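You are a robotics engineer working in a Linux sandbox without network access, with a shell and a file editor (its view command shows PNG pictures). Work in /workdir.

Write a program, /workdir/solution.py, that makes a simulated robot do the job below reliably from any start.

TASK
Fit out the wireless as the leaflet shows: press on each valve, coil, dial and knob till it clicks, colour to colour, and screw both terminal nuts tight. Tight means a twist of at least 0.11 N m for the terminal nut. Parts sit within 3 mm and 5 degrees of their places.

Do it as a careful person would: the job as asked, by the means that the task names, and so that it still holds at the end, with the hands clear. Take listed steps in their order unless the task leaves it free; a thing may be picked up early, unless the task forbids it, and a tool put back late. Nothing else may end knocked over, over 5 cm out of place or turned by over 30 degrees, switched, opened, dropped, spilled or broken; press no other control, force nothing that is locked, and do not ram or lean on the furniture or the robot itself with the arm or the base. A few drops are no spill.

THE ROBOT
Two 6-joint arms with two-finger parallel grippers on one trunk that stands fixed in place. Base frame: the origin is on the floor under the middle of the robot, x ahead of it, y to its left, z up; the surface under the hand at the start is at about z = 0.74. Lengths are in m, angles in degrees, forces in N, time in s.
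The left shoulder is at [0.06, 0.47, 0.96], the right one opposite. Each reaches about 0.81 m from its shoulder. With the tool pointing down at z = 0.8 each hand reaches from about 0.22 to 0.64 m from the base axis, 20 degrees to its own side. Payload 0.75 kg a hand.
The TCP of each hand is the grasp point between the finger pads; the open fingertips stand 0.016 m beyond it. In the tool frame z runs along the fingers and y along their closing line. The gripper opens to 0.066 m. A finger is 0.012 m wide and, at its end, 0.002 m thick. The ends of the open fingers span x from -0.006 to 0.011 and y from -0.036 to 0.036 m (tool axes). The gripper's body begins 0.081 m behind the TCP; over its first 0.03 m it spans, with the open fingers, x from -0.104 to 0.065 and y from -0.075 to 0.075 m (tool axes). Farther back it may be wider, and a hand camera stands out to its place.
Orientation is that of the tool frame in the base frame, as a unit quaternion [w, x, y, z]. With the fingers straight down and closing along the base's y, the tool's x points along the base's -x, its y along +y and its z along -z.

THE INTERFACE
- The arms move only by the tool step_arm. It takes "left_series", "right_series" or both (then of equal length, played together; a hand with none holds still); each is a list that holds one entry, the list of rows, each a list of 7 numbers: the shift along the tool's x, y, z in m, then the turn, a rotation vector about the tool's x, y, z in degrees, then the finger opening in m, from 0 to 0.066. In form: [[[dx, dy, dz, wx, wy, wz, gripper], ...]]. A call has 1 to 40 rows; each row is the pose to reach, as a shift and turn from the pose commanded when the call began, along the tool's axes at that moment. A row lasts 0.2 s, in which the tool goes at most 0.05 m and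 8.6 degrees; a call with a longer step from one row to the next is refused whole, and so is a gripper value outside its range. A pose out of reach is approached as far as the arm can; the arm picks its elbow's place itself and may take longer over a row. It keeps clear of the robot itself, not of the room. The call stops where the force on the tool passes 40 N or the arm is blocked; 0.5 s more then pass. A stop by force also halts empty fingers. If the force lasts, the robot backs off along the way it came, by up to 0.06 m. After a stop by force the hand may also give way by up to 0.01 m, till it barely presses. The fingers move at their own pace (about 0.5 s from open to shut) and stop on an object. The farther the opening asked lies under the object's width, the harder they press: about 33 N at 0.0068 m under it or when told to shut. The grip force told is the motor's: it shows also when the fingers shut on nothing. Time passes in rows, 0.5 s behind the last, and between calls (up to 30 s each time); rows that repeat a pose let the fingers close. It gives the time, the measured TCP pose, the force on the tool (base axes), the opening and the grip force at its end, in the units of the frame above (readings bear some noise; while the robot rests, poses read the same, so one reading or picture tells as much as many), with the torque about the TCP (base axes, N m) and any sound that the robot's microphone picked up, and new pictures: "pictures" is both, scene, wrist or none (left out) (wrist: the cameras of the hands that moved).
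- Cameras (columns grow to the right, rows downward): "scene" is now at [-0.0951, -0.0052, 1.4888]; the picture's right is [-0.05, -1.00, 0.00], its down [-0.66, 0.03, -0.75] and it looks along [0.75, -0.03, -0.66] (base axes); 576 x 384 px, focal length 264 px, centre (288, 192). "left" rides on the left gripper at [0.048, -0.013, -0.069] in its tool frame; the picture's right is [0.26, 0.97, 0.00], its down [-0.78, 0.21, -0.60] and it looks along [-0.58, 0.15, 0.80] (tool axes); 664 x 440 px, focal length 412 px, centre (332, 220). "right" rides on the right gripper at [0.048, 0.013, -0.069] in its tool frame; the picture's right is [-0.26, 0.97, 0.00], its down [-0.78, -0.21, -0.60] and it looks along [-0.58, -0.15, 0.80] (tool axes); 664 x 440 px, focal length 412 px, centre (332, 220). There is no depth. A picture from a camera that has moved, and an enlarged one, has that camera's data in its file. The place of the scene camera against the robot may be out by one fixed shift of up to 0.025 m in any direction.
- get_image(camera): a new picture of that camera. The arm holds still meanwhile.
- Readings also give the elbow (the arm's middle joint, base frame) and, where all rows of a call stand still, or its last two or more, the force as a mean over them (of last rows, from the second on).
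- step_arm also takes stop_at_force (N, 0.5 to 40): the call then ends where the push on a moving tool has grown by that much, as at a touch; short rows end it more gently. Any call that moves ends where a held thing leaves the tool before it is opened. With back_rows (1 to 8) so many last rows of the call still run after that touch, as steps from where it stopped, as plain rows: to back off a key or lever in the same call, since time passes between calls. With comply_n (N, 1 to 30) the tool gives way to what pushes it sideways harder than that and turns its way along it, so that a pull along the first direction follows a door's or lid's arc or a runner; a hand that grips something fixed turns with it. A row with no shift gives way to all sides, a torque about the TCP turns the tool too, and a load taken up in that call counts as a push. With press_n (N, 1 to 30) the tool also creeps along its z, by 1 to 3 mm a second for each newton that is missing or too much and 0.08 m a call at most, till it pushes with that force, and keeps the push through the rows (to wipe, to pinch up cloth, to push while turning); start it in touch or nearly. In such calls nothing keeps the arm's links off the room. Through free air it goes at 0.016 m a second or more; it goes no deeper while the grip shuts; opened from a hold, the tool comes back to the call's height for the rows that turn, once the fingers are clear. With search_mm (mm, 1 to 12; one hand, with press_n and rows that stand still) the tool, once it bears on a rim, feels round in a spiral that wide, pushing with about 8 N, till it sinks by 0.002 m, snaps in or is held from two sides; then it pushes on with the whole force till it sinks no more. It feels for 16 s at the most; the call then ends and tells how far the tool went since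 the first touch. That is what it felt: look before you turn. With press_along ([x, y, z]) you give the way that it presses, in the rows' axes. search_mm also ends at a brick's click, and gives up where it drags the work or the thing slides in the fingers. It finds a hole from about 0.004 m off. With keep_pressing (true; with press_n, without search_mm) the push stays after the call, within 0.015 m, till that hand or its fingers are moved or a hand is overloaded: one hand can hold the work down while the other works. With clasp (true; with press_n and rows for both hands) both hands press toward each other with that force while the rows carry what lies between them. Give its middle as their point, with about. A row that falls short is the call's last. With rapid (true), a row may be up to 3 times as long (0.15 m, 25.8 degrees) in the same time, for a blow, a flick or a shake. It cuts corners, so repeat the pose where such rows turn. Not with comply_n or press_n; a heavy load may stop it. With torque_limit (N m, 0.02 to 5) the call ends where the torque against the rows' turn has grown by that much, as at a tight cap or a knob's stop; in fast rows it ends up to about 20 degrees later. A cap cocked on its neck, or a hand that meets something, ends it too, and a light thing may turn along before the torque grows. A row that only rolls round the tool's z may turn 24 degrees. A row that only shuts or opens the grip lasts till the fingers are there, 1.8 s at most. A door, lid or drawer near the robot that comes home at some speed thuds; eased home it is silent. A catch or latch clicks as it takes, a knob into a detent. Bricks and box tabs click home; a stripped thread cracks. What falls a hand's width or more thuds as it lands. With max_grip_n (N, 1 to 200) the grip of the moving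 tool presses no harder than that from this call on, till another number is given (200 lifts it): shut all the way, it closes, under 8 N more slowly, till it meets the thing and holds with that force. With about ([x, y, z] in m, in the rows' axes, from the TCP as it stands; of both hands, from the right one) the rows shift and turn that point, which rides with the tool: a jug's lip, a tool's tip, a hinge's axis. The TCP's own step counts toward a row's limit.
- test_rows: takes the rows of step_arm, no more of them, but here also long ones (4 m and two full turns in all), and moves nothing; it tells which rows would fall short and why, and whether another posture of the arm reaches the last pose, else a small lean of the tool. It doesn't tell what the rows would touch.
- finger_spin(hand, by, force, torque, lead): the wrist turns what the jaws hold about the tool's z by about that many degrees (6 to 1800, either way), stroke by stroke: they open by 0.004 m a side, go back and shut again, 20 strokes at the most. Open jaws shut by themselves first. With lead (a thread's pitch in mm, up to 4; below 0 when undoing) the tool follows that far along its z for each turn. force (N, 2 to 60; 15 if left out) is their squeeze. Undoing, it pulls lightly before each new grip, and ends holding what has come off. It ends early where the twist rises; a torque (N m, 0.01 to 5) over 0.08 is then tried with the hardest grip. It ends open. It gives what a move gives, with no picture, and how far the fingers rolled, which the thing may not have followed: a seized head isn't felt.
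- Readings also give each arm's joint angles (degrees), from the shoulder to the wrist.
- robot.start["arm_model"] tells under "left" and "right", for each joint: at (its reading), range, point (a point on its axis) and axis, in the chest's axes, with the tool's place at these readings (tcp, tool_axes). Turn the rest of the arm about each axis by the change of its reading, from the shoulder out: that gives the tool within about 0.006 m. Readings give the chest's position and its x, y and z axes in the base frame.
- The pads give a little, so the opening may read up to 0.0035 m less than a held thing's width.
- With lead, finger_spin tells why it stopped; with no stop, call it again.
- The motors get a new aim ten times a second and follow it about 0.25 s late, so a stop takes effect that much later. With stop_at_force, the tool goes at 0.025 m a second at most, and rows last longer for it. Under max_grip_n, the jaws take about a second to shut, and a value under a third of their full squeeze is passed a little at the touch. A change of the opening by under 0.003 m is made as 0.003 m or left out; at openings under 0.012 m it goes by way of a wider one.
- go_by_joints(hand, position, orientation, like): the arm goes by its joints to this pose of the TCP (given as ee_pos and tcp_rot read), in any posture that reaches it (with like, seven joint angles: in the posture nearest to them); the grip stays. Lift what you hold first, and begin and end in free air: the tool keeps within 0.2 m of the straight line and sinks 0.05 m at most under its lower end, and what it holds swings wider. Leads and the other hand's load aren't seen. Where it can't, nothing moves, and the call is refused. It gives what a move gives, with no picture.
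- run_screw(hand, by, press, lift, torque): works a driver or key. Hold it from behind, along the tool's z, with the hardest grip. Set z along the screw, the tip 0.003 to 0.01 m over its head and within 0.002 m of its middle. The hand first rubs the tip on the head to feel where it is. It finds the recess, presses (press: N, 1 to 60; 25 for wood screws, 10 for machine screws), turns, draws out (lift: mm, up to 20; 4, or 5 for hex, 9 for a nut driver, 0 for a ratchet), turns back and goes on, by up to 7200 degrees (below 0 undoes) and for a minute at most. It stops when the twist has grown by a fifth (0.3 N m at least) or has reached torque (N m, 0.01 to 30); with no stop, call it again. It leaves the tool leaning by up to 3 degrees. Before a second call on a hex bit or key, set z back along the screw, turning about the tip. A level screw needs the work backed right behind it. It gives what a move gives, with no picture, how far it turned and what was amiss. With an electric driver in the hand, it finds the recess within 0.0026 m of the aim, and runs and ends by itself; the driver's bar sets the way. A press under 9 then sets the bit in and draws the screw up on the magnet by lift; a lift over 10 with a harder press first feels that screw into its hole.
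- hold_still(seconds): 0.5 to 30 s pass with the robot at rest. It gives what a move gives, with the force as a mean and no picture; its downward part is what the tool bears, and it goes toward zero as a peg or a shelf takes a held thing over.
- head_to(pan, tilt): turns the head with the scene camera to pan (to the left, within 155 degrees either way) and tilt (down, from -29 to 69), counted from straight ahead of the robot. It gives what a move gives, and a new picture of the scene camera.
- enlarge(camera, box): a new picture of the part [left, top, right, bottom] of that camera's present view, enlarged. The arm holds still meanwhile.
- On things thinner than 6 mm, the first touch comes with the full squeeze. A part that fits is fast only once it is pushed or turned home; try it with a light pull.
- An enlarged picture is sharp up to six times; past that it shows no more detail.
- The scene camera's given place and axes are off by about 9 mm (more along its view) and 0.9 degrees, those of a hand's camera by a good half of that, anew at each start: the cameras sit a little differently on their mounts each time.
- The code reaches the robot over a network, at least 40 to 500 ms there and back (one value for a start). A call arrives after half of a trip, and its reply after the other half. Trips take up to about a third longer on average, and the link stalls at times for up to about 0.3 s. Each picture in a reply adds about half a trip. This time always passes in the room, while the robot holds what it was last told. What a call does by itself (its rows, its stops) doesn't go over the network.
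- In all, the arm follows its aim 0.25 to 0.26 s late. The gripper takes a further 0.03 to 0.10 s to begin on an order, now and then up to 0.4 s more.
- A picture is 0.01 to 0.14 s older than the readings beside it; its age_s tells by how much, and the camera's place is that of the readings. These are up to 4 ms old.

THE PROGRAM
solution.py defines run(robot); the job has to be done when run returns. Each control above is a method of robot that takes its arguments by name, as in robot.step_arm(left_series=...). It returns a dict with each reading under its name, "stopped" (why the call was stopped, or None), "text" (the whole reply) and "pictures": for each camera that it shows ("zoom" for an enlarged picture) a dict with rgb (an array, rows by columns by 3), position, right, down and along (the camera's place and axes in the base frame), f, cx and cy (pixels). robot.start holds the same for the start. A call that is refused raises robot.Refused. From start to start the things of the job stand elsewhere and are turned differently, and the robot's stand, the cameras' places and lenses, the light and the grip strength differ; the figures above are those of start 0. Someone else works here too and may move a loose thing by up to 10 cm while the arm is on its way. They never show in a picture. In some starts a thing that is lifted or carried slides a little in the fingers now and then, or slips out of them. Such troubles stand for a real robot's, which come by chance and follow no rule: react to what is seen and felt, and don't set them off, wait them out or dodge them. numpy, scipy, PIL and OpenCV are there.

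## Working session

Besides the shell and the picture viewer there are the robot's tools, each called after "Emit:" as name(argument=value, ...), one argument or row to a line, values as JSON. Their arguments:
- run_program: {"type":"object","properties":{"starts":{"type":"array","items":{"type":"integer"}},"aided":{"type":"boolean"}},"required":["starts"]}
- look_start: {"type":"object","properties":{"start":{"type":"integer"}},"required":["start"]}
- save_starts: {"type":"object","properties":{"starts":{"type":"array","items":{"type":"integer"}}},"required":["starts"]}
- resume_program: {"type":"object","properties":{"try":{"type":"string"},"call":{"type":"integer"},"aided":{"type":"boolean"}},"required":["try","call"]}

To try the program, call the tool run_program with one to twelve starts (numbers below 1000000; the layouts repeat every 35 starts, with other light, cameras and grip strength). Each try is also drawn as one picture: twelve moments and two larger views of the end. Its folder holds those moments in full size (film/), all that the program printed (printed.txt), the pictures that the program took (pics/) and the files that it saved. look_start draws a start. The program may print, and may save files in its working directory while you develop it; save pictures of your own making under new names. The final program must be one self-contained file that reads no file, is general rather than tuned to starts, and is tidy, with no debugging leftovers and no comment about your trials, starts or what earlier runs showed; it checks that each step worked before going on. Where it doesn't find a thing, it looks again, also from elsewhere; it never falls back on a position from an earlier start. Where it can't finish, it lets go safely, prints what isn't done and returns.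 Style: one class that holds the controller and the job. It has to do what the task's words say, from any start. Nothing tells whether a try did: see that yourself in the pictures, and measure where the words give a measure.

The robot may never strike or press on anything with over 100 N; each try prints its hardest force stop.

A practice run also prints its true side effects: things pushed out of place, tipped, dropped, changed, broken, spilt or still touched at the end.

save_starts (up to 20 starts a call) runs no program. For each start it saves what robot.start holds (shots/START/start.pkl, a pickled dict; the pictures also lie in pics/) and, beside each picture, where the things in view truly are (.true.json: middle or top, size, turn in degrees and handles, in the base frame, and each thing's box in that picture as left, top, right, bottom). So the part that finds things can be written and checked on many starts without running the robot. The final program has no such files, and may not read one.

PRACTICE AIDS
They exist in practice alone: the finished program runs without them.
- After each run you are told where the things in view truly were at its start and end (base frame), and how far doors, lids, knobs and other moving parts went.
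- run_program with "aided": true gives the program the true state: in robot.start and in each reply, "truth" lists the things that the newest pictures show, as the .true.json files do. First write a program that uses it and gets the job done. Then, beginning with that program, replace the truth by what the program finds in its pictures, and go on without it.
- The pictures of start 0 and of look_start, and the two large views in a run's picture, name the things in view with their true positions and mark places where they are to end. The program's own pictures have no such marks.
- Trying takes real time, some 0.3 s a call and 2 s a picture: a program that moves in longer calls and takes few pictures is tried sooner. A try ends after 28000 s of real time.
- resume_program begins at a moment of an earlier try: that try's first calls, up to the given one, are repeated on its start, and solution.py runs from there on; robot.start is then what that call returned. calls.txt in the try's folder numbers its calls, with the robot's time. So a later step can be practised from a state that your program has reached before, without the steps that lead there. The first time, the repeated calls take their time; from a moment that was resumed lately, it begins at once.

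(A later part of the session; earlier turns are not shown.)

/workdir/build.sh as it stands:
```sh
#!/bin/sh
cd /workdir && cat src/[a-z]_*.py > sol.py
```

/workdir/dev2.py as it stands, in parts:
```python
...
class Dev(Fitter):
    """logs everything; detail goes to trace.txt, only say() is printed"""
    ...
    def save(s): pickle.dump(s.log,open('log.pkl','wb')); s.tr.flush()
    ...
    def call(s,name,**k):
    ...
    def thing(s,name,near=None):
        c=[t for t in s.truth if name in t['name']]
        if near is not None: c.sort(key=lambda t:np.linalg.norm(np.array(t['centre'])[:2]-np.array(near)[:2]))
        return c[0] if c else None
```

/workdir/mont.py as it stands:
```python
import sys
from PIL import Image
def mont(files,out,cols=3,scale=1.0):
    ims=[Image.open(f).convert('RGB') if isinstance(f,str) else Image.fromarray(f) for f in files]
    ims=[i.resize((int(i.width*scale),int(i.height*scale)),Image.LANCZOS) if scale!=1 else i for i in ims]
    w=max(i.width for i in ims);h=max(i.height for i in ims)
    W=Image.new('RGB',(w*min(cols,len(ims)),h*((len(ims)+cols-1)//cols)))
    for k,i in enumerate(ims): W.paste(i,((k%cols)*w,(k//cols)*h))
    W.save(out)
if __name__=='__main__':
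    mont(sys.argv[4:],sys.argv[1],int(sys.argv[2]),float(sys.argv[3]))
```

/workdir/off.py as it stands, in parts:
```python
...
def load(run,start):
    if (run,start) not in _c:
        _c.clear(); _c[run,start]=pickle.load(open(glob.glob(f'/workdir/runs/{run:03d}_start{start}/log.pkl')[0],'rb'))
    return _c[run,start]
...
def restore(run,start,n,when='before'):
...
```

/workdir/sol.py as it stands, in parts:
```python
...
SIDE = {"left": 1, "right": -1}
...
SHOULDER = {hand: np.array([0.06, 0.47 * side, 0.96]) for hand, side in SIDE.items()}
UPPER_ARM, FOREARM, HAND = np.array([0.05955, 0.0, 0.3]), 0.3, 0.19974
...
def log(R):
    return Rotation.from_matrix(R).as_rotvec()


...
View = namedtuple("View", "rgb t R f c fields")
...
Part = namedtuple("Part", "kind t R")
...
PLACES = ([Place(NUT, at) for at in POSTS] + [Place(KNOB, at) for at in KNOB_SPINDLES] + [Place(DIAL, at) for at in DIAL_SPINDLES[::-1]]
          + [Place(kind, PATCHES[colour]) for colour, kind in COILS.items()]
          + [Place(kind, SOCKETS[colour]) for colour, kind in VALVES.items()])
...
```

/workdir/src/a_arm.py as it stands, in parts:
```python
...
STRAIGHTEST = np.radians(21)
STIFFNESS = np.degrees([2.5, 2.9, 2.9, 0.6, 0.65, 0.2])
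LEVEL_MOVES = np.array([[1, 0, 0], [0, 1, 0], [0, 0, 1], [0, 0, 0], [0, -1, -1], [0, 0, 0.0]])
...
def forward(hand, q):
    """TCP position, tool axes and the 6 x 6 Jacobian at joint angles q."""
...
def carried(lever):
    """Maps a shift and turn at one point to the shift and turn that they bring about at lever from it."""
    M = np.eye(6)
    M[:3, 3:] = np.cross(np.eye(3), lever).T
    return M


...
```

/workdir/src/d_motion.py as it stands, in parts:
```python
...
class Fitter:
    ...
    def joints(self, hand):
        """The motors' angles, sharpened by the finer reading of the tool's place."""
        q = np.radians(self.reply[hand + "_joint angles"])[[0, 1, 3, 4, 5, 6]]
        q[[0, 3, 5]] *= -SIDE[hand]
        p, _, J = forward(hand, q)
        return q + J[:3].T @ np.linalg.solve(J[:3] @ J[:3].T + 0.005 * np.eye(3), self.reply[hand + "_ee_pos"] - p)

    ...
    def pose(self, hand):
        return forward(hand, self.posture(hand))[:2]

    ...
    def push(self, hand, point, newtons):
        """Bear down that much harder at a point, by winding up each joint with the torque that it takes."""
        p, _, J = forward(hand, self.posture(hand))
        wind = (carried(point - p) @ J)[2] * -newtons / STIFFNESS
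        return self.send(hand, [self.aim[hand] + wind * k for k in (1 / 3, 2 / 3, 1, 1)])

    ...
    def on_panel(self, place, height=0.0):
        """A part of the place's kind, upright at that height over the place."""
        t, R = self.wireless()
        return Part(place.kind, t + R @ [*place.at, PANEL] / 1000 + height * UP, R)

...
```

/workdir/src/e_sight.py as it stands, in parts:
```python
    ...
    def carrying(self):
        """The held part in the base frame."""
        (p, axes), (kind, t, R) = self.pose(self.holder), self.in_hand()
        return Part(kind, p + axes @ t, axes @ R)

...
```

```bash
cd /workdir && cat > q3.py <<'E'
from off import *
import sys
np.set_printoptions(precision=2,suppress=True,linewidth=220,formatter={'float':lambda v:'%5.2f'%v})
def rows(run,start,h):
    L=load(run,start); f=restore(run,start,3); out=[]; prev=None
    for e,n in zip(L,L[1:]):
        if 'left_ee_pos' not in e: continue
        f.reply=e; q=f.joints(h)
        if e['name']=='step_arm' and h+'_series' in e['args'] and prev is not None and not e['stopped']:
            p,R,J=forward(h,q); F=-np.array(e[h+'_ft_force']); T=-np.array(e[h+'_wrist_torque'])
            Jw=carried(-HAND*R[:,2])@J
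            tau=Jw.T@np.r_[F,T]; tau2=J.T@np.r_[F,T]
            by=[b for b in e['by'] if b not in ('play','send','call')]
            out.append((e['n'],by[-1],q,np.degrees(q-prev),np.degrees(n['before']['aim'][h]-q),tau,tau2,np.linalg.norm((p-SHOULDER[h])[:2])))
        prev=q
    return out
if __name__=='__main__':
  for n,by,q,dq,lead,tau,tau2,r in rows(int(sys.argv[1]),int(sys.argv[2]),sys.argv[5] if len(sys.argv)>5 else 'left'):
    k=[0,1,2,4]
    if int(sys.argv[3])<=n<=int(sys.argv[4]): print(n,by[:5],'r %.2f'%r,'dq',dq[k],'A-q',lead[k],'tau',tau[k],'tau2',tau2[k])
E
python3 q3.py 23 2 3 22; python3 q3.py 23 2 83 100;  python3 q3.py 24 2 41 81
```

```text
3 move r 0.62 dq [ 0.18  1.06  1.54 -2.66] A-q [ 0.15  0.01  1.10 -1.08] tau [ 0.12  1.90  1.28 -0.24] tau2 [ 0.14  2.76  2.13  0.61]
4 nudge r 0.62 dq [-0.01 -0.01 -1.25  1.84] A-q [-0.13 -0.10  0.31 -0.76] tau [-0.64  2.26 -1.18  0.23] tau2 [-0.69 -0.52 -3.96 -2.55]
5 nudge r 0.62 dq [ 0.07  0.06  1.00 -1.22] A-q [ 0.11 -0.51  0.86 -0.73] tau [-0.14 -0.04  1.25 -0.23] tau2 [-0.23  1.70  2.98  1.51]
6 nudge r 0.62 dq [ 0.10 -0.01  0.16 -0.12] A-q [ 0.11 -0.32  0.59 -0.68] tau [ 0.61  0.03  1.09 -0.27] tau2 [ 0.70  1.56  2.61  1.25]
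7 nudge r 0.62 dq [-0.02  0.43  0.30 -1.30] A-q [-0.24  0.09  0.80 -0.74] tau [-0.02  2.41  1.54 -0.22] tau2 [-0.04  3.34  2.47  0.71]
8 nudge r 0.62 dq [-0.00  0.11 -0.78  1.23] A-q [-0.36  0.03  0.01 -0.46] tau [-0.20  1.78 -1.43  0.23] tau2 [-0.16 -1.02 -4.24 -2.57]
9 nudge r 0.62 dq [-0.14  0.01  0.63 -0.78] A-q [-0.33 -0.33  0.67 -0.63] tau [-0.02  0.28  0.96 -0.24] tau2 [-0.06  1.50  2.19  0.99]
10 nudge r 0.62 dq [-0.01  0.04  0.07 -0.20] A-q [-0.00  0.26  0.16 -0.60] tau [ 0.02  2.15  0.31 -0.25] tau2 [ 0.03  1.72 -0.11 -0.67]
11 nudge r 0.62 dq [ 0.00  0.67 -0.13 -0.04] A-q [ 0.02  0.12 -0.03 -0.76] tau [ 0.53  2.23 -1.13 -0.20] tau2 [ 0.72 -0.03 -3.39 -2.47]
12 move r 0.62 dq [-0.34 -3.11 -1.46  2.73] A-q [-0.21 -1.74 -0.16 -0.11] tau [ 0.06 -3.73 -1.75  0.22] tau2 [ 0.07 -4.26 -2.29 -0.32]
13 move r 0.62 dq [ 0.29  1.03  1.92 -2.79] A-q [ 0.12  0.34  0.26 -0.15] tau [ 0.39  1.90  1.26 -0.24] tau2 [ 0.46  2.74  2.11  0.60]
14 nudge r 0.62 dq [ 0.05  0.66 -0.23  0.09] A-q [ 0.15  0.21 -0.49  0.21] tau [-0.05  2.02 -1.30  0.24] tau2 [ 0.01 -0.68 -4.00 -2.46]
15 nudge r 0.62 dq [ 0.04  0.02 -0.15  0.16] A-q [ 0.14  0.25 -0.66  0.30] tau [ 0.55  2.00 -1.25  0.22] tau2 [ 0.73 -0.62 -3.87 -2.41]
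16 nudge r 0.62 dq [ 0.02  0.13 -0.21  0.06] A-q [ 0.03  0.35 -0.60  0.16] tau [ 0.04  2.10 -0.73  0.01] tau2 [ 0.11  0.22 -2.62 -1.88]
17 nudge r 0.62 dq [ 0.01  0.01  0.52 -0.56] A-q [-0.20 -0.31  0.43 -0.19] tau [-0.60 -0.04  0.99 -0.26] tau2 [-0.76  1.38  2.41  1.17]
18 nudge r 0.62 dq [-0.01 -0.02  0.42 -0.48] A-q [-0.23 -0.22  0.36 -0.14] tau [-0.43 -0.37  0.91 -0.26] tau2 [-0.56  1.09  2.38  1.21]
19 nudge r 0.62 dq [-0.01  0.19  0.03  0.03] A-q [-0.26  0.38 -0.65  0.04] tau [ 0.14  1.73 -1.28  0.03] tau2 [ 0.23 -0.62 -3.63 -2.32]
20 nudge r 0.62 dq [-0.10  0.27 -0.18 -0.18] A-q [-0.21  0.38 -0.31 -0.22] tau [-0.22  1.99 -0.58 -0.24] tau2 [-0.23  0.58 -1.98 -1.65]
21 nudge r 0.62 dq [-0.00  0.10  1.51 -1.76] A-q [ 0.10 -0.16  0.26 -0.10] tau [ 0.37  0.80  1.29 -0.25] tau2 [ 0.43  2.16  2.65  1.10]
22 move r 0.62 dq [-0.16 -2.33 -4.10  6.15] A-q [-0.26 -1.54 -0.30 -0.15] tau [-0.37 -3.48 -1.69  0.24] tau2 [-0.44 -4.05 -2.26 -0.33]
83 move r 0.45 dq [ 0.73  0.56  2.98 -3.29] A-q [ 0.09  0.37  0.53 -0.52] tau [ 0.31  1.34  1.08 -0.27] tau2 [ 0.35  1.75  1.49  0.15]
84 nudge r 0.45 dq [-0.08  0.59  0.75 -1.36] A-q [-0.25  0.31  0.51 -0.40] tau [-0.16  1.52  1.22 -0.27] tau2 [-0.16  1.98  1.69  0.19]
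85 nudge r 0.45 dq [-0.08  0.07  0.15 -0.22] A-q [-0.23  0.33  0.54 -0.46] tau [-0.39  1.47  1.29 -0.23] tau2 [-0.41  2.00  1.81  0.29]
86 nudge r 0.45 dq [ 0.02  0.16  0.28 -0.44] A-q [ 0.05  0.35  0.48 -0.44] tau [ 0.36  1.35  1.19 -0.28] tau2 [ 0.42  1.87  1.71  0.25]
87 nudge r 0.45 dq [-0.04  0.20  0.12 -0.39] A-q [ 0.21  0.36  0.44 -0.34] tau [ 0.34  1.29  1.24 -0.24] tau2 [ 0.39  1.88  1.84  0.35]
88 nudge r 0.45 dq [ 0.11  0.23  0.02  0.00] A-q [ 0.27  0.25  0.31 -0.36] tau [ 0.46  1.65  0.77 -0.17] tau2 [ 0.49  1.59  0.71 -0.23]
89 nudge r 0.45 dq [ 0.09  0.01  0.03 -0.09] A-q [ 0.24  0.38  0.27 -0.42] tau [-0.32  1.42  0.63 -0.22] tau2 [-0.36  1.37  0.58 -0.27]
90 nudge r 0.45 dq [ 0.04  0.36  0.39 -0.89] A-q [-0.09  0.29  0.56 -0.45] tau [ 0.21  1.43  1.22 -0.25] tau2 [ 0.24  1.95  1.74  0.26]
91 nudge r 0.45 dq [-0.05  0.28  0.45 -0.73] A-q [-0.10  0.30  0.46 -0.36] tau [ 0.06  1.43  1.20 -0.23] tau2 [ 0.08  1.92  1.69  0.25]
92 move r 0.45 dq [-0.54 -2.11 -5.08  7.42] A-q [-0.19 -1.11 -0.46  0.09] tau [-0.17 -2.87 -1.71  0.18] tau2 [-0.18 -2.99 -1.82  0.07]
93 move r 0.45 dq [-0.63  1.71  1.28 -2.91] A-q [-0.33  0.42  0.44 -0.26] tau [-0.05  1.46  0.98 -0.25] tau2 [-0.05  1.71  1.23  0.00]
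94 nudge r 0.45 dq [-0.04  0.24  0.52 -0.76] A-q [ 0.07  0.46  0.31 -0.18] tau [ 0.18  1.53  1.31 -0.21] tau2 [ 0.21  2.04  1.82  0.31]
95 nudge r 0.45 dq [ 0.04  0.22  0.00 -0.20] A-q [ 0.12  0.43  0.39 -0.24] tau [ 0.37  1.59  1.36 -0.25] tau2 [ 0.42  2.15  1.92  0.31]
96 nudge r 0.45 dq [ 0.05  0.01  0.33 -0.38] A-q [ 0.13  0.55  0.30 -0.24] tau [ 0.53  1.75  1.36 -0.21] tau2 [ 0.59  2.21  1.82  0.25]
97 nudge r 0.45 dq [ 0.06  0.31  0.08 -0.42] A-q [ 0.10  0.51  0.33 -0.20] tau [ 0.24  1.19  1.05 -0.20] tau2 [ 0.27  1.65  1.52  0.26]
98 nudge r 0.45 dq [ 0.01  0.16  0.18 -0.24] A-q [-0.21  0.38  0.29 -0.13] tau [-0.23  1.51  1.39 -0.21] tau2 [-0.24  2.13  2.00  0.39]
99 nudge r 0.45 dq [-0.00  0.02  0.05 -0.04] A-q [-0.26  0.45  0.28 -0.22] tau [-0.15  0.83  0.61 -0.23] tau2 [-0.16  1.07  0.86  0.01]
100 nudge r 0.45 dq [-0.04  0.45  0.04 -0.25] A-q [-0.26  0.46  0.03 -0.20] tau [-0.71  1.52  0.21 -0.29] tau2 [-0.79  1.06 -0.24 -0.75]
41 move r 0.66 dq [-22.28 29.06 -79.10 51.69] A-q [-0.10  0.26 -0.56 -0.13] tau [-0.16  1.58 -1.43  0.17] tau2 [-0.04 -1.32 -4.32 -2.72]
45 move r 0.67 dq [-0.12  0.92  0.40 -1.58] A-q [-0.18  0.18  0.47 -0.39] tau [-0.42  2.25  1.29 -0.24] tau2 [-0.51  3.12  2.16  0.63]
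46 nudge r 0.67 dq [-0.11  0.82 -0.74  0.47] A-q [-0.18  0.02 -0.12 -0.19] tau [-0.20  1.80 -1.31  0.21] tau2 [-0.13 -1.06 -4.17 -2.65]
49 nudge r 0.66 dq [-0.01  0.05 -0.76  1.42] A-q [-0.22 -0.54 -0.39 -0.09] tau [-0.76 -0.30 -1.44  0.24] tau2 [-0.85 -2.38 -3.52 -1.83]
50 nudge r 0.67 dq [-0.09 -0.02 -0.32  0.09] A-q [-0.21 -0.36 -0.24 -0.18] tau [-0.26  0.52 -1.36  0.25] tau2 [-0.23 -1.89 -3.76 -2.16]
51 nudge r 0.67 dq [-0.04  0.05  0.88 -1.82] A-q [-0.16 -0.39  1.02 -0.50] tau [-0.42  1.77  2.04 -0.34] tau2 [-0.57  3.99  4.26  1.89]
52 nudge r 0.67 dq [ 0.09 -0.02  0.51 -1.49] A-q [ 0.22  0.20  1.22 -0.27] tau [ 0.37  2.98  2.64 -0.31] tau2 [ 0.38  5.40  5.07  2.10]
55 move r 0.66 dq [ 0.11 -2.27  2.52 -1.07] A-q [ 0.20 -2.03  0.86 -0.75] tau [ 0.05 -4.44  0.69 -0.26] tau2 [-0.09 -1.40  3.72  2.78]
56 nudge r 0.66 dq [-0.01 -0.06  1.37 -2.23] A-q [ 0.05 -1.10  0.85 -0.77] tau [ 0.21 -1.72  1.05 -0.22] tau2 [ 0.16  0.44  3.22  1.94]
59 nudge r 0.67 dq [ 0.15  0.50 -0.25 -0.54] A-q [ 0.12 -0.07  0.10 -0.74] tau [ 0.76  1.92 -1.27 -0.26] tau2 [ 1.03 -0.18 -3.37 -2.37]
60 nudge r 0.66 dq [-0.15 -0.02  0.50 -0.13] A-q [-0.26 -1.17  0.82 -0.74] tau [-0.21 -1.54  0.80 -0.22] tau2 [-0.33  0.22  2.56  1.54]
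61 nudge r 0.66 dq [-0.04  0.02  0.04 -0.34] A-q [-0.22 -0.86  0.77 -0.73] tau [-0.07 -0.60  0.41 -0.22] tau2 [-0.12  0.31  1.32  0.69]
62 nudge r 0.67 dq [-0.02  0.06  0.03 -0.47] A-q [-0.03  0.18 -0.04 -0.57] tau [ 0.07  1.86 -0.81 -0.24] tau2 [ 0.14  0.38 -2.29 -1.73]
63 nudge r 0.67 dq [ 0.06  0.27  0.51 -2.21] A-q [ 0.26  0.00  1.33 -0.29] tau [ 0.61  2.81  2.92 -0.23] tau2 [ 0.67  5.40  5.51  2.35]
66 move r 0.66 dq [ 0.14 -2.08  1.80  0.20] A-q [ 0.16 -1.96  0.67 -0.34] tau [ 0.30 -4.13  0.56 -0.12] tau2 [ 0.23 -1.97  2.72  2.03]
67 nudge r 0.66 dq [ 0.12 -0.01  1.83 -3.38] A-q [ 0.16 -0.18  0.52 -0.38] tau [ 0.07  0.70  1.01 -0.24] tau2 [ 0.03  1.77  2.08  0.82]
70 nudge r 0.66 dq [ 0.02  0.24  0.04 -0.43] A-q [ 0.15  0.02  0.69 -0.59] tau [ 0.42  1.56  0.56 -0.22] tau2 [ 0.52  1.87  0.87  0.08]
71 nudge r 0.67 dq [ 0.02  0.45  0.10 -0.71] A-q [ 0.13  0.13  0.91 -0.77] tau [ 0.21  2.60  1.20 -0.31] tau2 [ 0.25  3.38  1.98  0.45]
72 nudge r 0.67 dq [ 0.02  0.02  0.24 -0.66] A-q [ 0.14  0.52  0.74 -0.57] tau [ 0.05  3.83  1.93 -0.34] tau2 [ 0.03  5.06  3.16  0.88]
75 move r 0.66 dq [ 0.11 -1.42  0.27  1.23] A-q [ 0.06 -1.90  0.71 -0.39] tau [ 0.22 -4.89  0.55  0.28] tau2 [ 0.10 -3.12  2.33  2.05]
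76 nudge r 0.66 dq [-0.01 -0.00  1.52 -3.04] A-q [-0.05 -0.06  0.90 -0.88] tau [ 0.06  1.46  1.22 -0.21] tau2 [ 0.02  2.49  2.25  0.81]
79 nudge r 0.66 dq [ 0.19  0.47  0.42 -0.89] A-q [ 0.14  0.04  0.78 -0.80] tau [ 1.03  1.47  0.77 -0.24] tau2 [ 1.27  2.06  1.36  0.28]
80 nudge r 0.66 dq [ 0.02  0.44  0.03 -0.39] A-q [ 0.13  0.12  0.74 -0.92] tau [ 0.38  1.81  0.92 -0.27] tau2 [ 0.45  2.51  1.62  0.39]
81 nudge r 0.66 dq [-0.09  0.45  0.02 -0.44] A-q [ 0.23  0.09  0.75 -0.92] tau [ 0.23  2.03  0.79 -0.23] tau2 [ 0.29  2.53  1.29  0.24]
```

```bash
cd /workdir && cat >> dev2.py <<'E'
    def resume(s,run,start,n):
        import glob
        L=pickle.load(open(glob.glob(f'/workdir/runs/{run:03d}_start{start}*/log.pkl')[0],'rb')); L={e['n']:e for e in L}; b=L[n+1]['before']
        K={p.kind.name:p.kind for p in PLACES}; P=lambda p:Part(K[p[0]],*p[1:])
        for k in ('state','doubt','mount','aim','sag','opening','last_seen','holder'): setattr(s,k,b[k])
        s.held=b['held'] and P(b['held']); s.loose=[P(p) for p in b['loose']]; s.fitted=[PLACES[i] for i in b['fitted']]; s.tight=[PLACES[i] for i in b['tight']]
        s.head=b['head'] and View(None,*b['head'],0,{}); s.n=n
        s.reply=[e for k,e in L.items() if k<=n and 'left_ee_pos' in e][-1]
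        s.robot.start['pictures']=pickle.load(open(f'/workdir/shots/{start%35}/start.pkl','rb'))['pictures']
        return s
E
cat > q4.py <<'E'
from q3 import *
for start in (0,2,3,4,5,6,7,8,9,11,14,33):
    s=''
    for h in SIDE:
        R=rows(19,start,h); R=[r for r in R if r[1]=='move']
        T=np.array([r[5] for r in R]); r=np.array([r[7] for r in R])
        s+='  %s sh+ %s sh- %s el %s wr %s'%(h[0],np.sort((T[:,1]/r)[T[:,1]>0.8])[-2:],np.sort((T[:,1]/r)[T[:,1]<-1.5])[:2],np.sort(T[:,2])[[0,-1]],np.sort(T[:,4])[[0,-1]])
    print(start,s)
E
python3 q4.py
```

```text
0   l sh+ [ 2.83  2.94] sh- [-6.88 -6.22] el [-1.04  1.11] wr [-0.26  0.31]  r sh+ [ 3.25  4.13] sh- [-5.89 -5.84] el [-1.67  1.35] wr [-0.29  0.33]
2   l sh+ [ 2.90  3.04] sh- [-6.16] el [-1.89  1.24] wr [-0.24  0.25]  r sh+ [ 2.62  3.30] sh- [-5.55 -4.27] el [-1.48  1.39] wr [-0.35  0.29]
3   l sh+ [ 3.68  4.30] sh- [-5.81] el [-1.21  0.95] wr [-0.25  0.25]  r sh+ [ 3.26  4.25] sh- [-6.67 -5.49] el [-1.17  1.21] wr [-0.30  0.30]
4   l sh+ [ 3.60  3.87] sh- [-5.90 -5.68] el [-1.14  1.01] wr [-0.25  0.25]  r sh+ [ 3.44  3.61] sh- [-7.15 -5.49] el [-1.57  1.29] wr [-0.29  0.26]
5   l sh+ [ 3.10  3.32] sh- [-5.87 -5.20] el [-1.62  1.47] wr [-0.36  0.36]  r sh+ [ 3.85  4.22] sh- [-6.31 -5.35] el [-1.07  1.26] wr [-0.35  0.35]
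6   l sh+ [ 2.84  2.89] sh- [-6.18 -5.68] el [-1.64  1.35] wr [-0.22  0.26]  r sh+ [ 2.61  3.85] sh- [-6.09 -5.70] el [-1.41  1.35] wr [-0.33  0.30]
7   l sh+ [ 3.19  3.26] sh- [-6.00 -5.84] el [-1.33  0.97] wr [-0.36  0.34]  r sh+ [ 2.81  3.30] sh- [-6.94 -6.43] el [-1.55  1.34] wr [-0.28  0.28]
8   l sh+ [ 2.91  3.01] sh- [-5.90 -5.64] el [-1.52  1.16] wr [-0.27  0.29]  r sh+ [ 2.90  3.10] sh- [-5.67 -5.07] el [-1.31  1.42] wr [-0.29  0.31]
9   l sh+ [ 3.55  4.48] sh- [-6.13 -5.54] el [-1.64  1.52] wr [-0.22  0.33]  r sh+ [ 2.87  3.71] sh- [-6.71 -5.50] el [-1.50  1.11] wr [-0.34  0.35]
11   l sh+ [ 2.56  3.73] sh- [-5.37] el [-1.59  1.45] wr [-0.32  0.28]  r sh+ [ 2.95  3.27] sh- [-6.14 -5.89] el [-1.48  1.34] wr [-0.35  0.33]
14   l sh+ [ 3.37  3.71] sh- [-6.20] el [-1.37  1.54] wr [-0.28  0.27]  r sh+ [ 3.21  3.95] sh- [-5.71 -4.75] el [-1.40  1.42] wr [-0.28  0.30]
33   l sh+ [ 3.04  3.05] sh- [-6.05 -5.97] el [-1.60  1.12] wr [-0.33  0.34]  r sh+ [ 3.94  4.01] sh- [-7.30 -6.21] el [-1.61  1.20] wr [-0.33  0.34]
```

```bash
cd /workdir && cat > q5.py <<'E'
from q3 import *
X=[];Y=[]
for run,h in ((23,'left'),(24,'left'),(24,'right')):
    R=rows(run,2,h)
    for a,b in zip(R,R[1:]):
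        if b[1]=='nudge': X.append(b[4]-a[4]); Y.append(b[5]-a[5])
X=np.array(X);Y=np.array(Y)
for j in range(6): print(j,'y/x',(X[:,j]@Y[:,j])/(X[:,j]@X[:,j]),'inv',(Y[:,j]@Y[:,j])/(X[:,j]@Y[:,j]),'sd x',X[:,j].std())
for run,h in ((23,'left'),(24,'left'),(24,'right')):
  R=[r for r in rows(run,2,h) if r[1]=='nudge']
  for j in range(6):
    print(run,h,j,[ (round(float(np.median([r[5][j] for r in R if s*r[3][j]>0.15] or [0])),2)) for s in (1,-1)],end=' ')
  print()
E
python3 q5.py; python3 q3.py 24 2 301 311
```

```text
0 y/x 1.5944520437518872 inv 5.01058124711175 sd x 0.19533138595724184
1 y/x 3.0003071572078457 inv 3.391969879022068 sd x 0.42787075752932135
2 y/x 2.4899645762886533 inv 2.923318953316121 sd x 0.5194487993856581
3 y/x 0.17741021997509226 inv 0.6407221276674716 sd x 0.2910737977800475
4 y/x 0.7713722852506126 inv 1.2753641610649642 sd x 0.23891120895509632
5 y/x -0.1328346165038106 inv -0.600263763416769 sd x 0.3046949101312812
23 left 0 [0.6, -0.45] 23 left 1 [1.72, 0.0] 23 left 2 [1.22, -1.22] 23 left 3 [0.12, -0.11] 23 left 4 [0.23, -0.24] 23 left 5 [-0.08, 0.08] 
24 left 0 [0.51, -0.22] 24 left 1 [1.88, -4.11] 24 left 2 [0.99, -1.27] 24 left 3 [0.09, -0.1] 24 left 4 [0.22, -0.24] 24 left 5 [-0.09, 0.07] 
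24 right 0 [0.0, 0.0] 24 right 1 [1.86, 0.0] 24 right 2 [0.78, -1.21] 24 right 3 [0.0, 0.0] 24 right 4 [0.0, -0.33] 24 right 5 [0.0, 0.0] 
301 nudge r 0.67 dq [ 0.00  0.11  0.41 -0.88] A-q [ 0.21  0.15  0.83 -0.59] tau [ 0.16  3.44  1.89 -0.33] tau2 [ 0.16  4.68  3.13  0.91]
304 push r 0.66 dq [-0.02  0.36  0.32 -0.38] A-q [ 0.23  0.48  0.92  0.40] tau [ 0.96  2.14  1.81 -0.06] tau2 [ 1.13  3.53  3.20  1.30]
305 push r 0.66 dq [ 0.02  0.22  0.01 -0.04] A-q [ 0.21  0.95  1.33  1.04] tau [-0.24  4.38  3.40 -0.04] tau2 [-0.38  6.81  5.83  2.39]
306 push r 0.66 dq [-0.00  0.09 -0.15  0.17] A-q [ 0.22  1.54  1.89  1.47] tau [-0.00  7.05  5.05 -0.08] tau2 [-0.10 10.49  8.49  3.35]
307 push r 0.66 dq [ 0.00  0.04 -0.17  0.55] A-q [ 0.21  2.19  2.47  1.52] tau [ 0.15  8.86  5.17  0.55] tau2 [ 0.15 11.27  7.58  2.95]
308 push r 0.66 dq [ 0.02  0.04 -0.16  0.42] A-q [ 0.19  2.84  3.05  1.69] tau [ 0.52 10.64  6.35  0.54] tau2 [ 0.59 13.80  9.52  3.67]
309 push r 0.66 dq [ 0.09  0.05 -0.03 -0.01] A-q [ 0.10  3.48  3.48  2.29] tau [ 0.24 13.25  9.11  0.39] tau2 [ 0.13 18.83 14.69  5.93]
310 push r 0.66 dq [-0.10  0.04 -0.00  0.39] A-q [ 0.20  4.12  3.90  2.48] tau [ 0.42 15.42 10.53  0.49] tau2 [ 0.37 21.78 16.89  6.81]
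```

```bash
cd /workdir && python3 - <<'E'
p='src/a_arm.py'; s=open(p).read()
s=s.replace('[2.5, 2.9, 2.9, 0.6, 0.65, 0.2]','[2.5, 3.1, 2.8, 0.7, 1.15, 0.6]')
open(p,'w').write(s)
E
./build.sh; cat > solution.py <<'E'
import sys; sys.path.insert(0,'/workdir')
from dev2 import *
def run(robot):
    x=Dev(robot).resume(24,2,303); h='left'; place=PLACES[2]
    for k in range(11):
        r=x.push(h,x.carrying().t,3.0); x.call('get_image',camera='left'); t=x.thing('knob',x.carrying().t); R=x.pose(h)[1]
        print(k,np.array(r[h+'_ft_force']),np.round(np.array(r[h+'_wrist_torque'])@R,2).tolist(),'est',(x.carrying().t-x.on_panel(place).t)*1000,t['centre'],t['tilt'],np.degrees(x.aim[h]-x.joints(h))[[1,2,4]],r.get('heard'),r['stopped'])
        if x.clicks or r['stopped']: break
    x.save()
E
```

```text
(no output)
```

Emit:
resume_program(
  try="024_start2",
  call=303,
  aided=true,
)

```text
start 2: the program ran to its end; ended at 513 s after 12 calls; force stops 0; side effects: wireless knob3 is still touched; picture: runs/025_start2/film.png
truly, at the start (base frame, m): valve wireless middle [0.513, -0.037, 0.776], turned -104.0 degrees; red valve middle [0.544, -0.372, 0.784], turned -76.0 degrees; yellow valve middle [0.632, -0.304, 0.784], turned -58.0 degrees; green valve middle [0.539, -0.287, 0.784], turned -93.0 degrees; blue valve middle [0.629, -0.383, 0.784], turned -95.0 degrees; orange coil middle [0.641, 0.216, 0.777], turned -119.0 degrees; purple coil middle [0.666, 0.337, 0.77], turned -127.0 degrees; large brown dial middle [0.563, 0.219, 0.752], turned -89.0 degrees; large brown dial middle [0.577, 0.302, 0.752], turned -63.0 degrees; small cream knob middle [0.417, -0.287, 0.749], turned -81.0 degrees; small cream knob middle [0.413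, -0.339, 0.749], turned -68.0 degrees; small cream knob middle [0.428, -0.403, 0.749], turned -127.0 degrees; small cream knob middle [0.498, 0.236, 0.749], turned -128.0 degrees; terminal nut middle [0.385, 0.262, 0.748], turned -115.0 degrees; terminal nut middle [0.468, 0.363, 0.748], turned -122.0 degrees
truly, at the end (base frame, m): valve wireless middle [0.513, -0.036, 0.776], turned -104.0 degrees; red valve middle [0.544, -0.372, 0.784], turned -76.0 degrees; yellow valve middle [0.632, -0.304, 0.784], turned -58.0 degrees; green valve middle [0.539, -0.287, 0.784], turned -93.0 degrees; blue valve middle [0.629, -0.383, 0.784], turned -95.0 degrees; orange coil middle [0.641, 0.216, 0.777], turned -119.0 degrees; purple coil middle [0.666, 0.337, 0.77], turned -127.0 degrees; large brown dial middle [0.563, 0.219, 0.752], turned -89.0 degrees; large brown dial middle [0.577, 0.302, 0.752], turned -63.0 degrees; small cream knob middle [0.417, -0.287, 0.749], turned -81.0 degrees; small cream knob middle [0.413, -0.339, 0.749], turned -68.0 degrees; small cream knob middle [0.428, -0.403, 0.749], turned -127.0 degrees; small cream knob middle [0.531, -0.005, 0.806], turned -150.0 degrees; terminal nut middle [0.44, -0.08, 0.808], turned -134.0 degrees; terminal nut middle [0.422, -0.153, 0.808], turned -170.0 degrees; leaflet middle [0.818, -0.105, 0.873], turned -82.0 degrees
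0 [ 1.7 -1.7  6. ] [0.06, 0.15, -0.07] est [-0.8  0.8  2.9] [0.531, -0.004, 0.808] 0 [0.3 1.  0.3] None None
1 [-1.8  2.5  8.3] [-0.01, -0.33, -0.08] est [-0.8  1.1  1.6] [0.531, -0.004, 0.807] 0 [0.7 1.6 0.3] None None
2 [ 11.4 -11.2  12.9] [0.05, 0.14, -0.01] est [-0.6  0.9  1.3] [0.531, -0.004, 0.807] 1 [1.4 1.9 1. ] None None
3 [ 10.2 -11.7  16.6] [-0.09, -0.27, 0.14] est [-0.7  0.9  1.3] [0.531, -0.004, 0.807] 1 [2.  2.3 1.4] None None
4 [ 5.7 -6.  19.8] [-0.05, -0.54, -0.1] est [-0.9  1.2  1. ] [0.531, -0.004, 0.807] 2 [2.7 2.7 1.6] None None
5 [ 11.2 -11.7  23. ] [-0.02, -0.05, 0.1] est [-1.2  1.  -0.1] [0.531, -0.005, 0.806] 2 [3.2 3.1 2. ] snap None
```

```bash
cd /workdir && cat > q4.py <<'E'
from q3 import *
K=np.array([2.5,3.1,2.8,0.7,1.15,0.6]); A=[]
for run,start in [(19,s) for s in (0,2,3,4,5,6,7,8,9,11,14,33)]+[(24,2)]:
    for h in SIDE:
        for n,by,q,dq,lead,tau,_,r in rows(run,start,h):
            if by=='move':
                p,R,J=forward(h,q); w=p-HAND*R[:,2]
                A.append([start,r,np.linalg.norm((w-SHOULDER[h])[:2]),np.linalg.norm(R[:2,2]),*(lead-tau/K)])
A=np.array(A); print(len(A))
for j in range(6):
    X=np.c_[np.ones(len(A)),A[:,1]]; c=np.linalg.lstsq(X,A[:,4+j],rcond=None)[0]; e=A[:,4+j]-X@c
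    X2=np.c_[np.ones(len(A)),A[:,2:4]]; c2=np.linalg.lstsq(X2,A[:,4+j],rcond=None)[0]; e2=A[:,4+j]-X2@c2
    print(j,c,e.std().round(2),c2,e2.std().round(2),'per start',np.array([e[A[:,0]==s].mean() for s in np.unique(A[:,0])]))
E
python3 q4.py
```

```text
186
0 [ 0.28 -0.45] 0.3 [ 0.29 -0.72  0.18] 0.29 per start [-0.08  0.12 -0.10 -0.03  0.02 -0.09 -0.00 -0.09 -0.11 -0.09 -0.06 -0.08]
1 [ 0.37 -1.07] 0.28 [ 0.37 -1.15 -0.10] 0.28 per start [ 0.13 -0.15 -0.00  0.06  0.09  0.02  0.10  0.02  0.12  0.06  0.15  0.11]
2 [-0.49  1.08] 0.39 [-0.48  0.60  0.66] 0.37 per start [-0.20  0.23 -0.13 -0.03 -0.19 -0.01 -0.15 -0.08 -0.11 -0.12 -0.23 -0.08]
3 [-0.49  0.51] 1.14 [-0.54  1.56 -0.87] 1.11 per start [-0.49 -0.07  0.28  0.15  0.10  0.24 -0.36 -0.03  0.49 -0.20 -0.05  0.29]
4 [ 0.33 -0.99] 0.37 [ 0.32 -0.43 -0.74] 0.35 per start [ 0.12 -0.11  0.05 -0.06  0.13  0.10  0.05  0.05  0.02  0.07  0.12  0.03]
5 [ 0.92 -1.35] 1.24 [ 0.95 -2.36  0.74] 1.22 per start [ 0.48  0.28 -0.43 -0.28 -0.17 -0.43  0.19 -0.07 -0.67  0.21 -0.03 -0.42]
```

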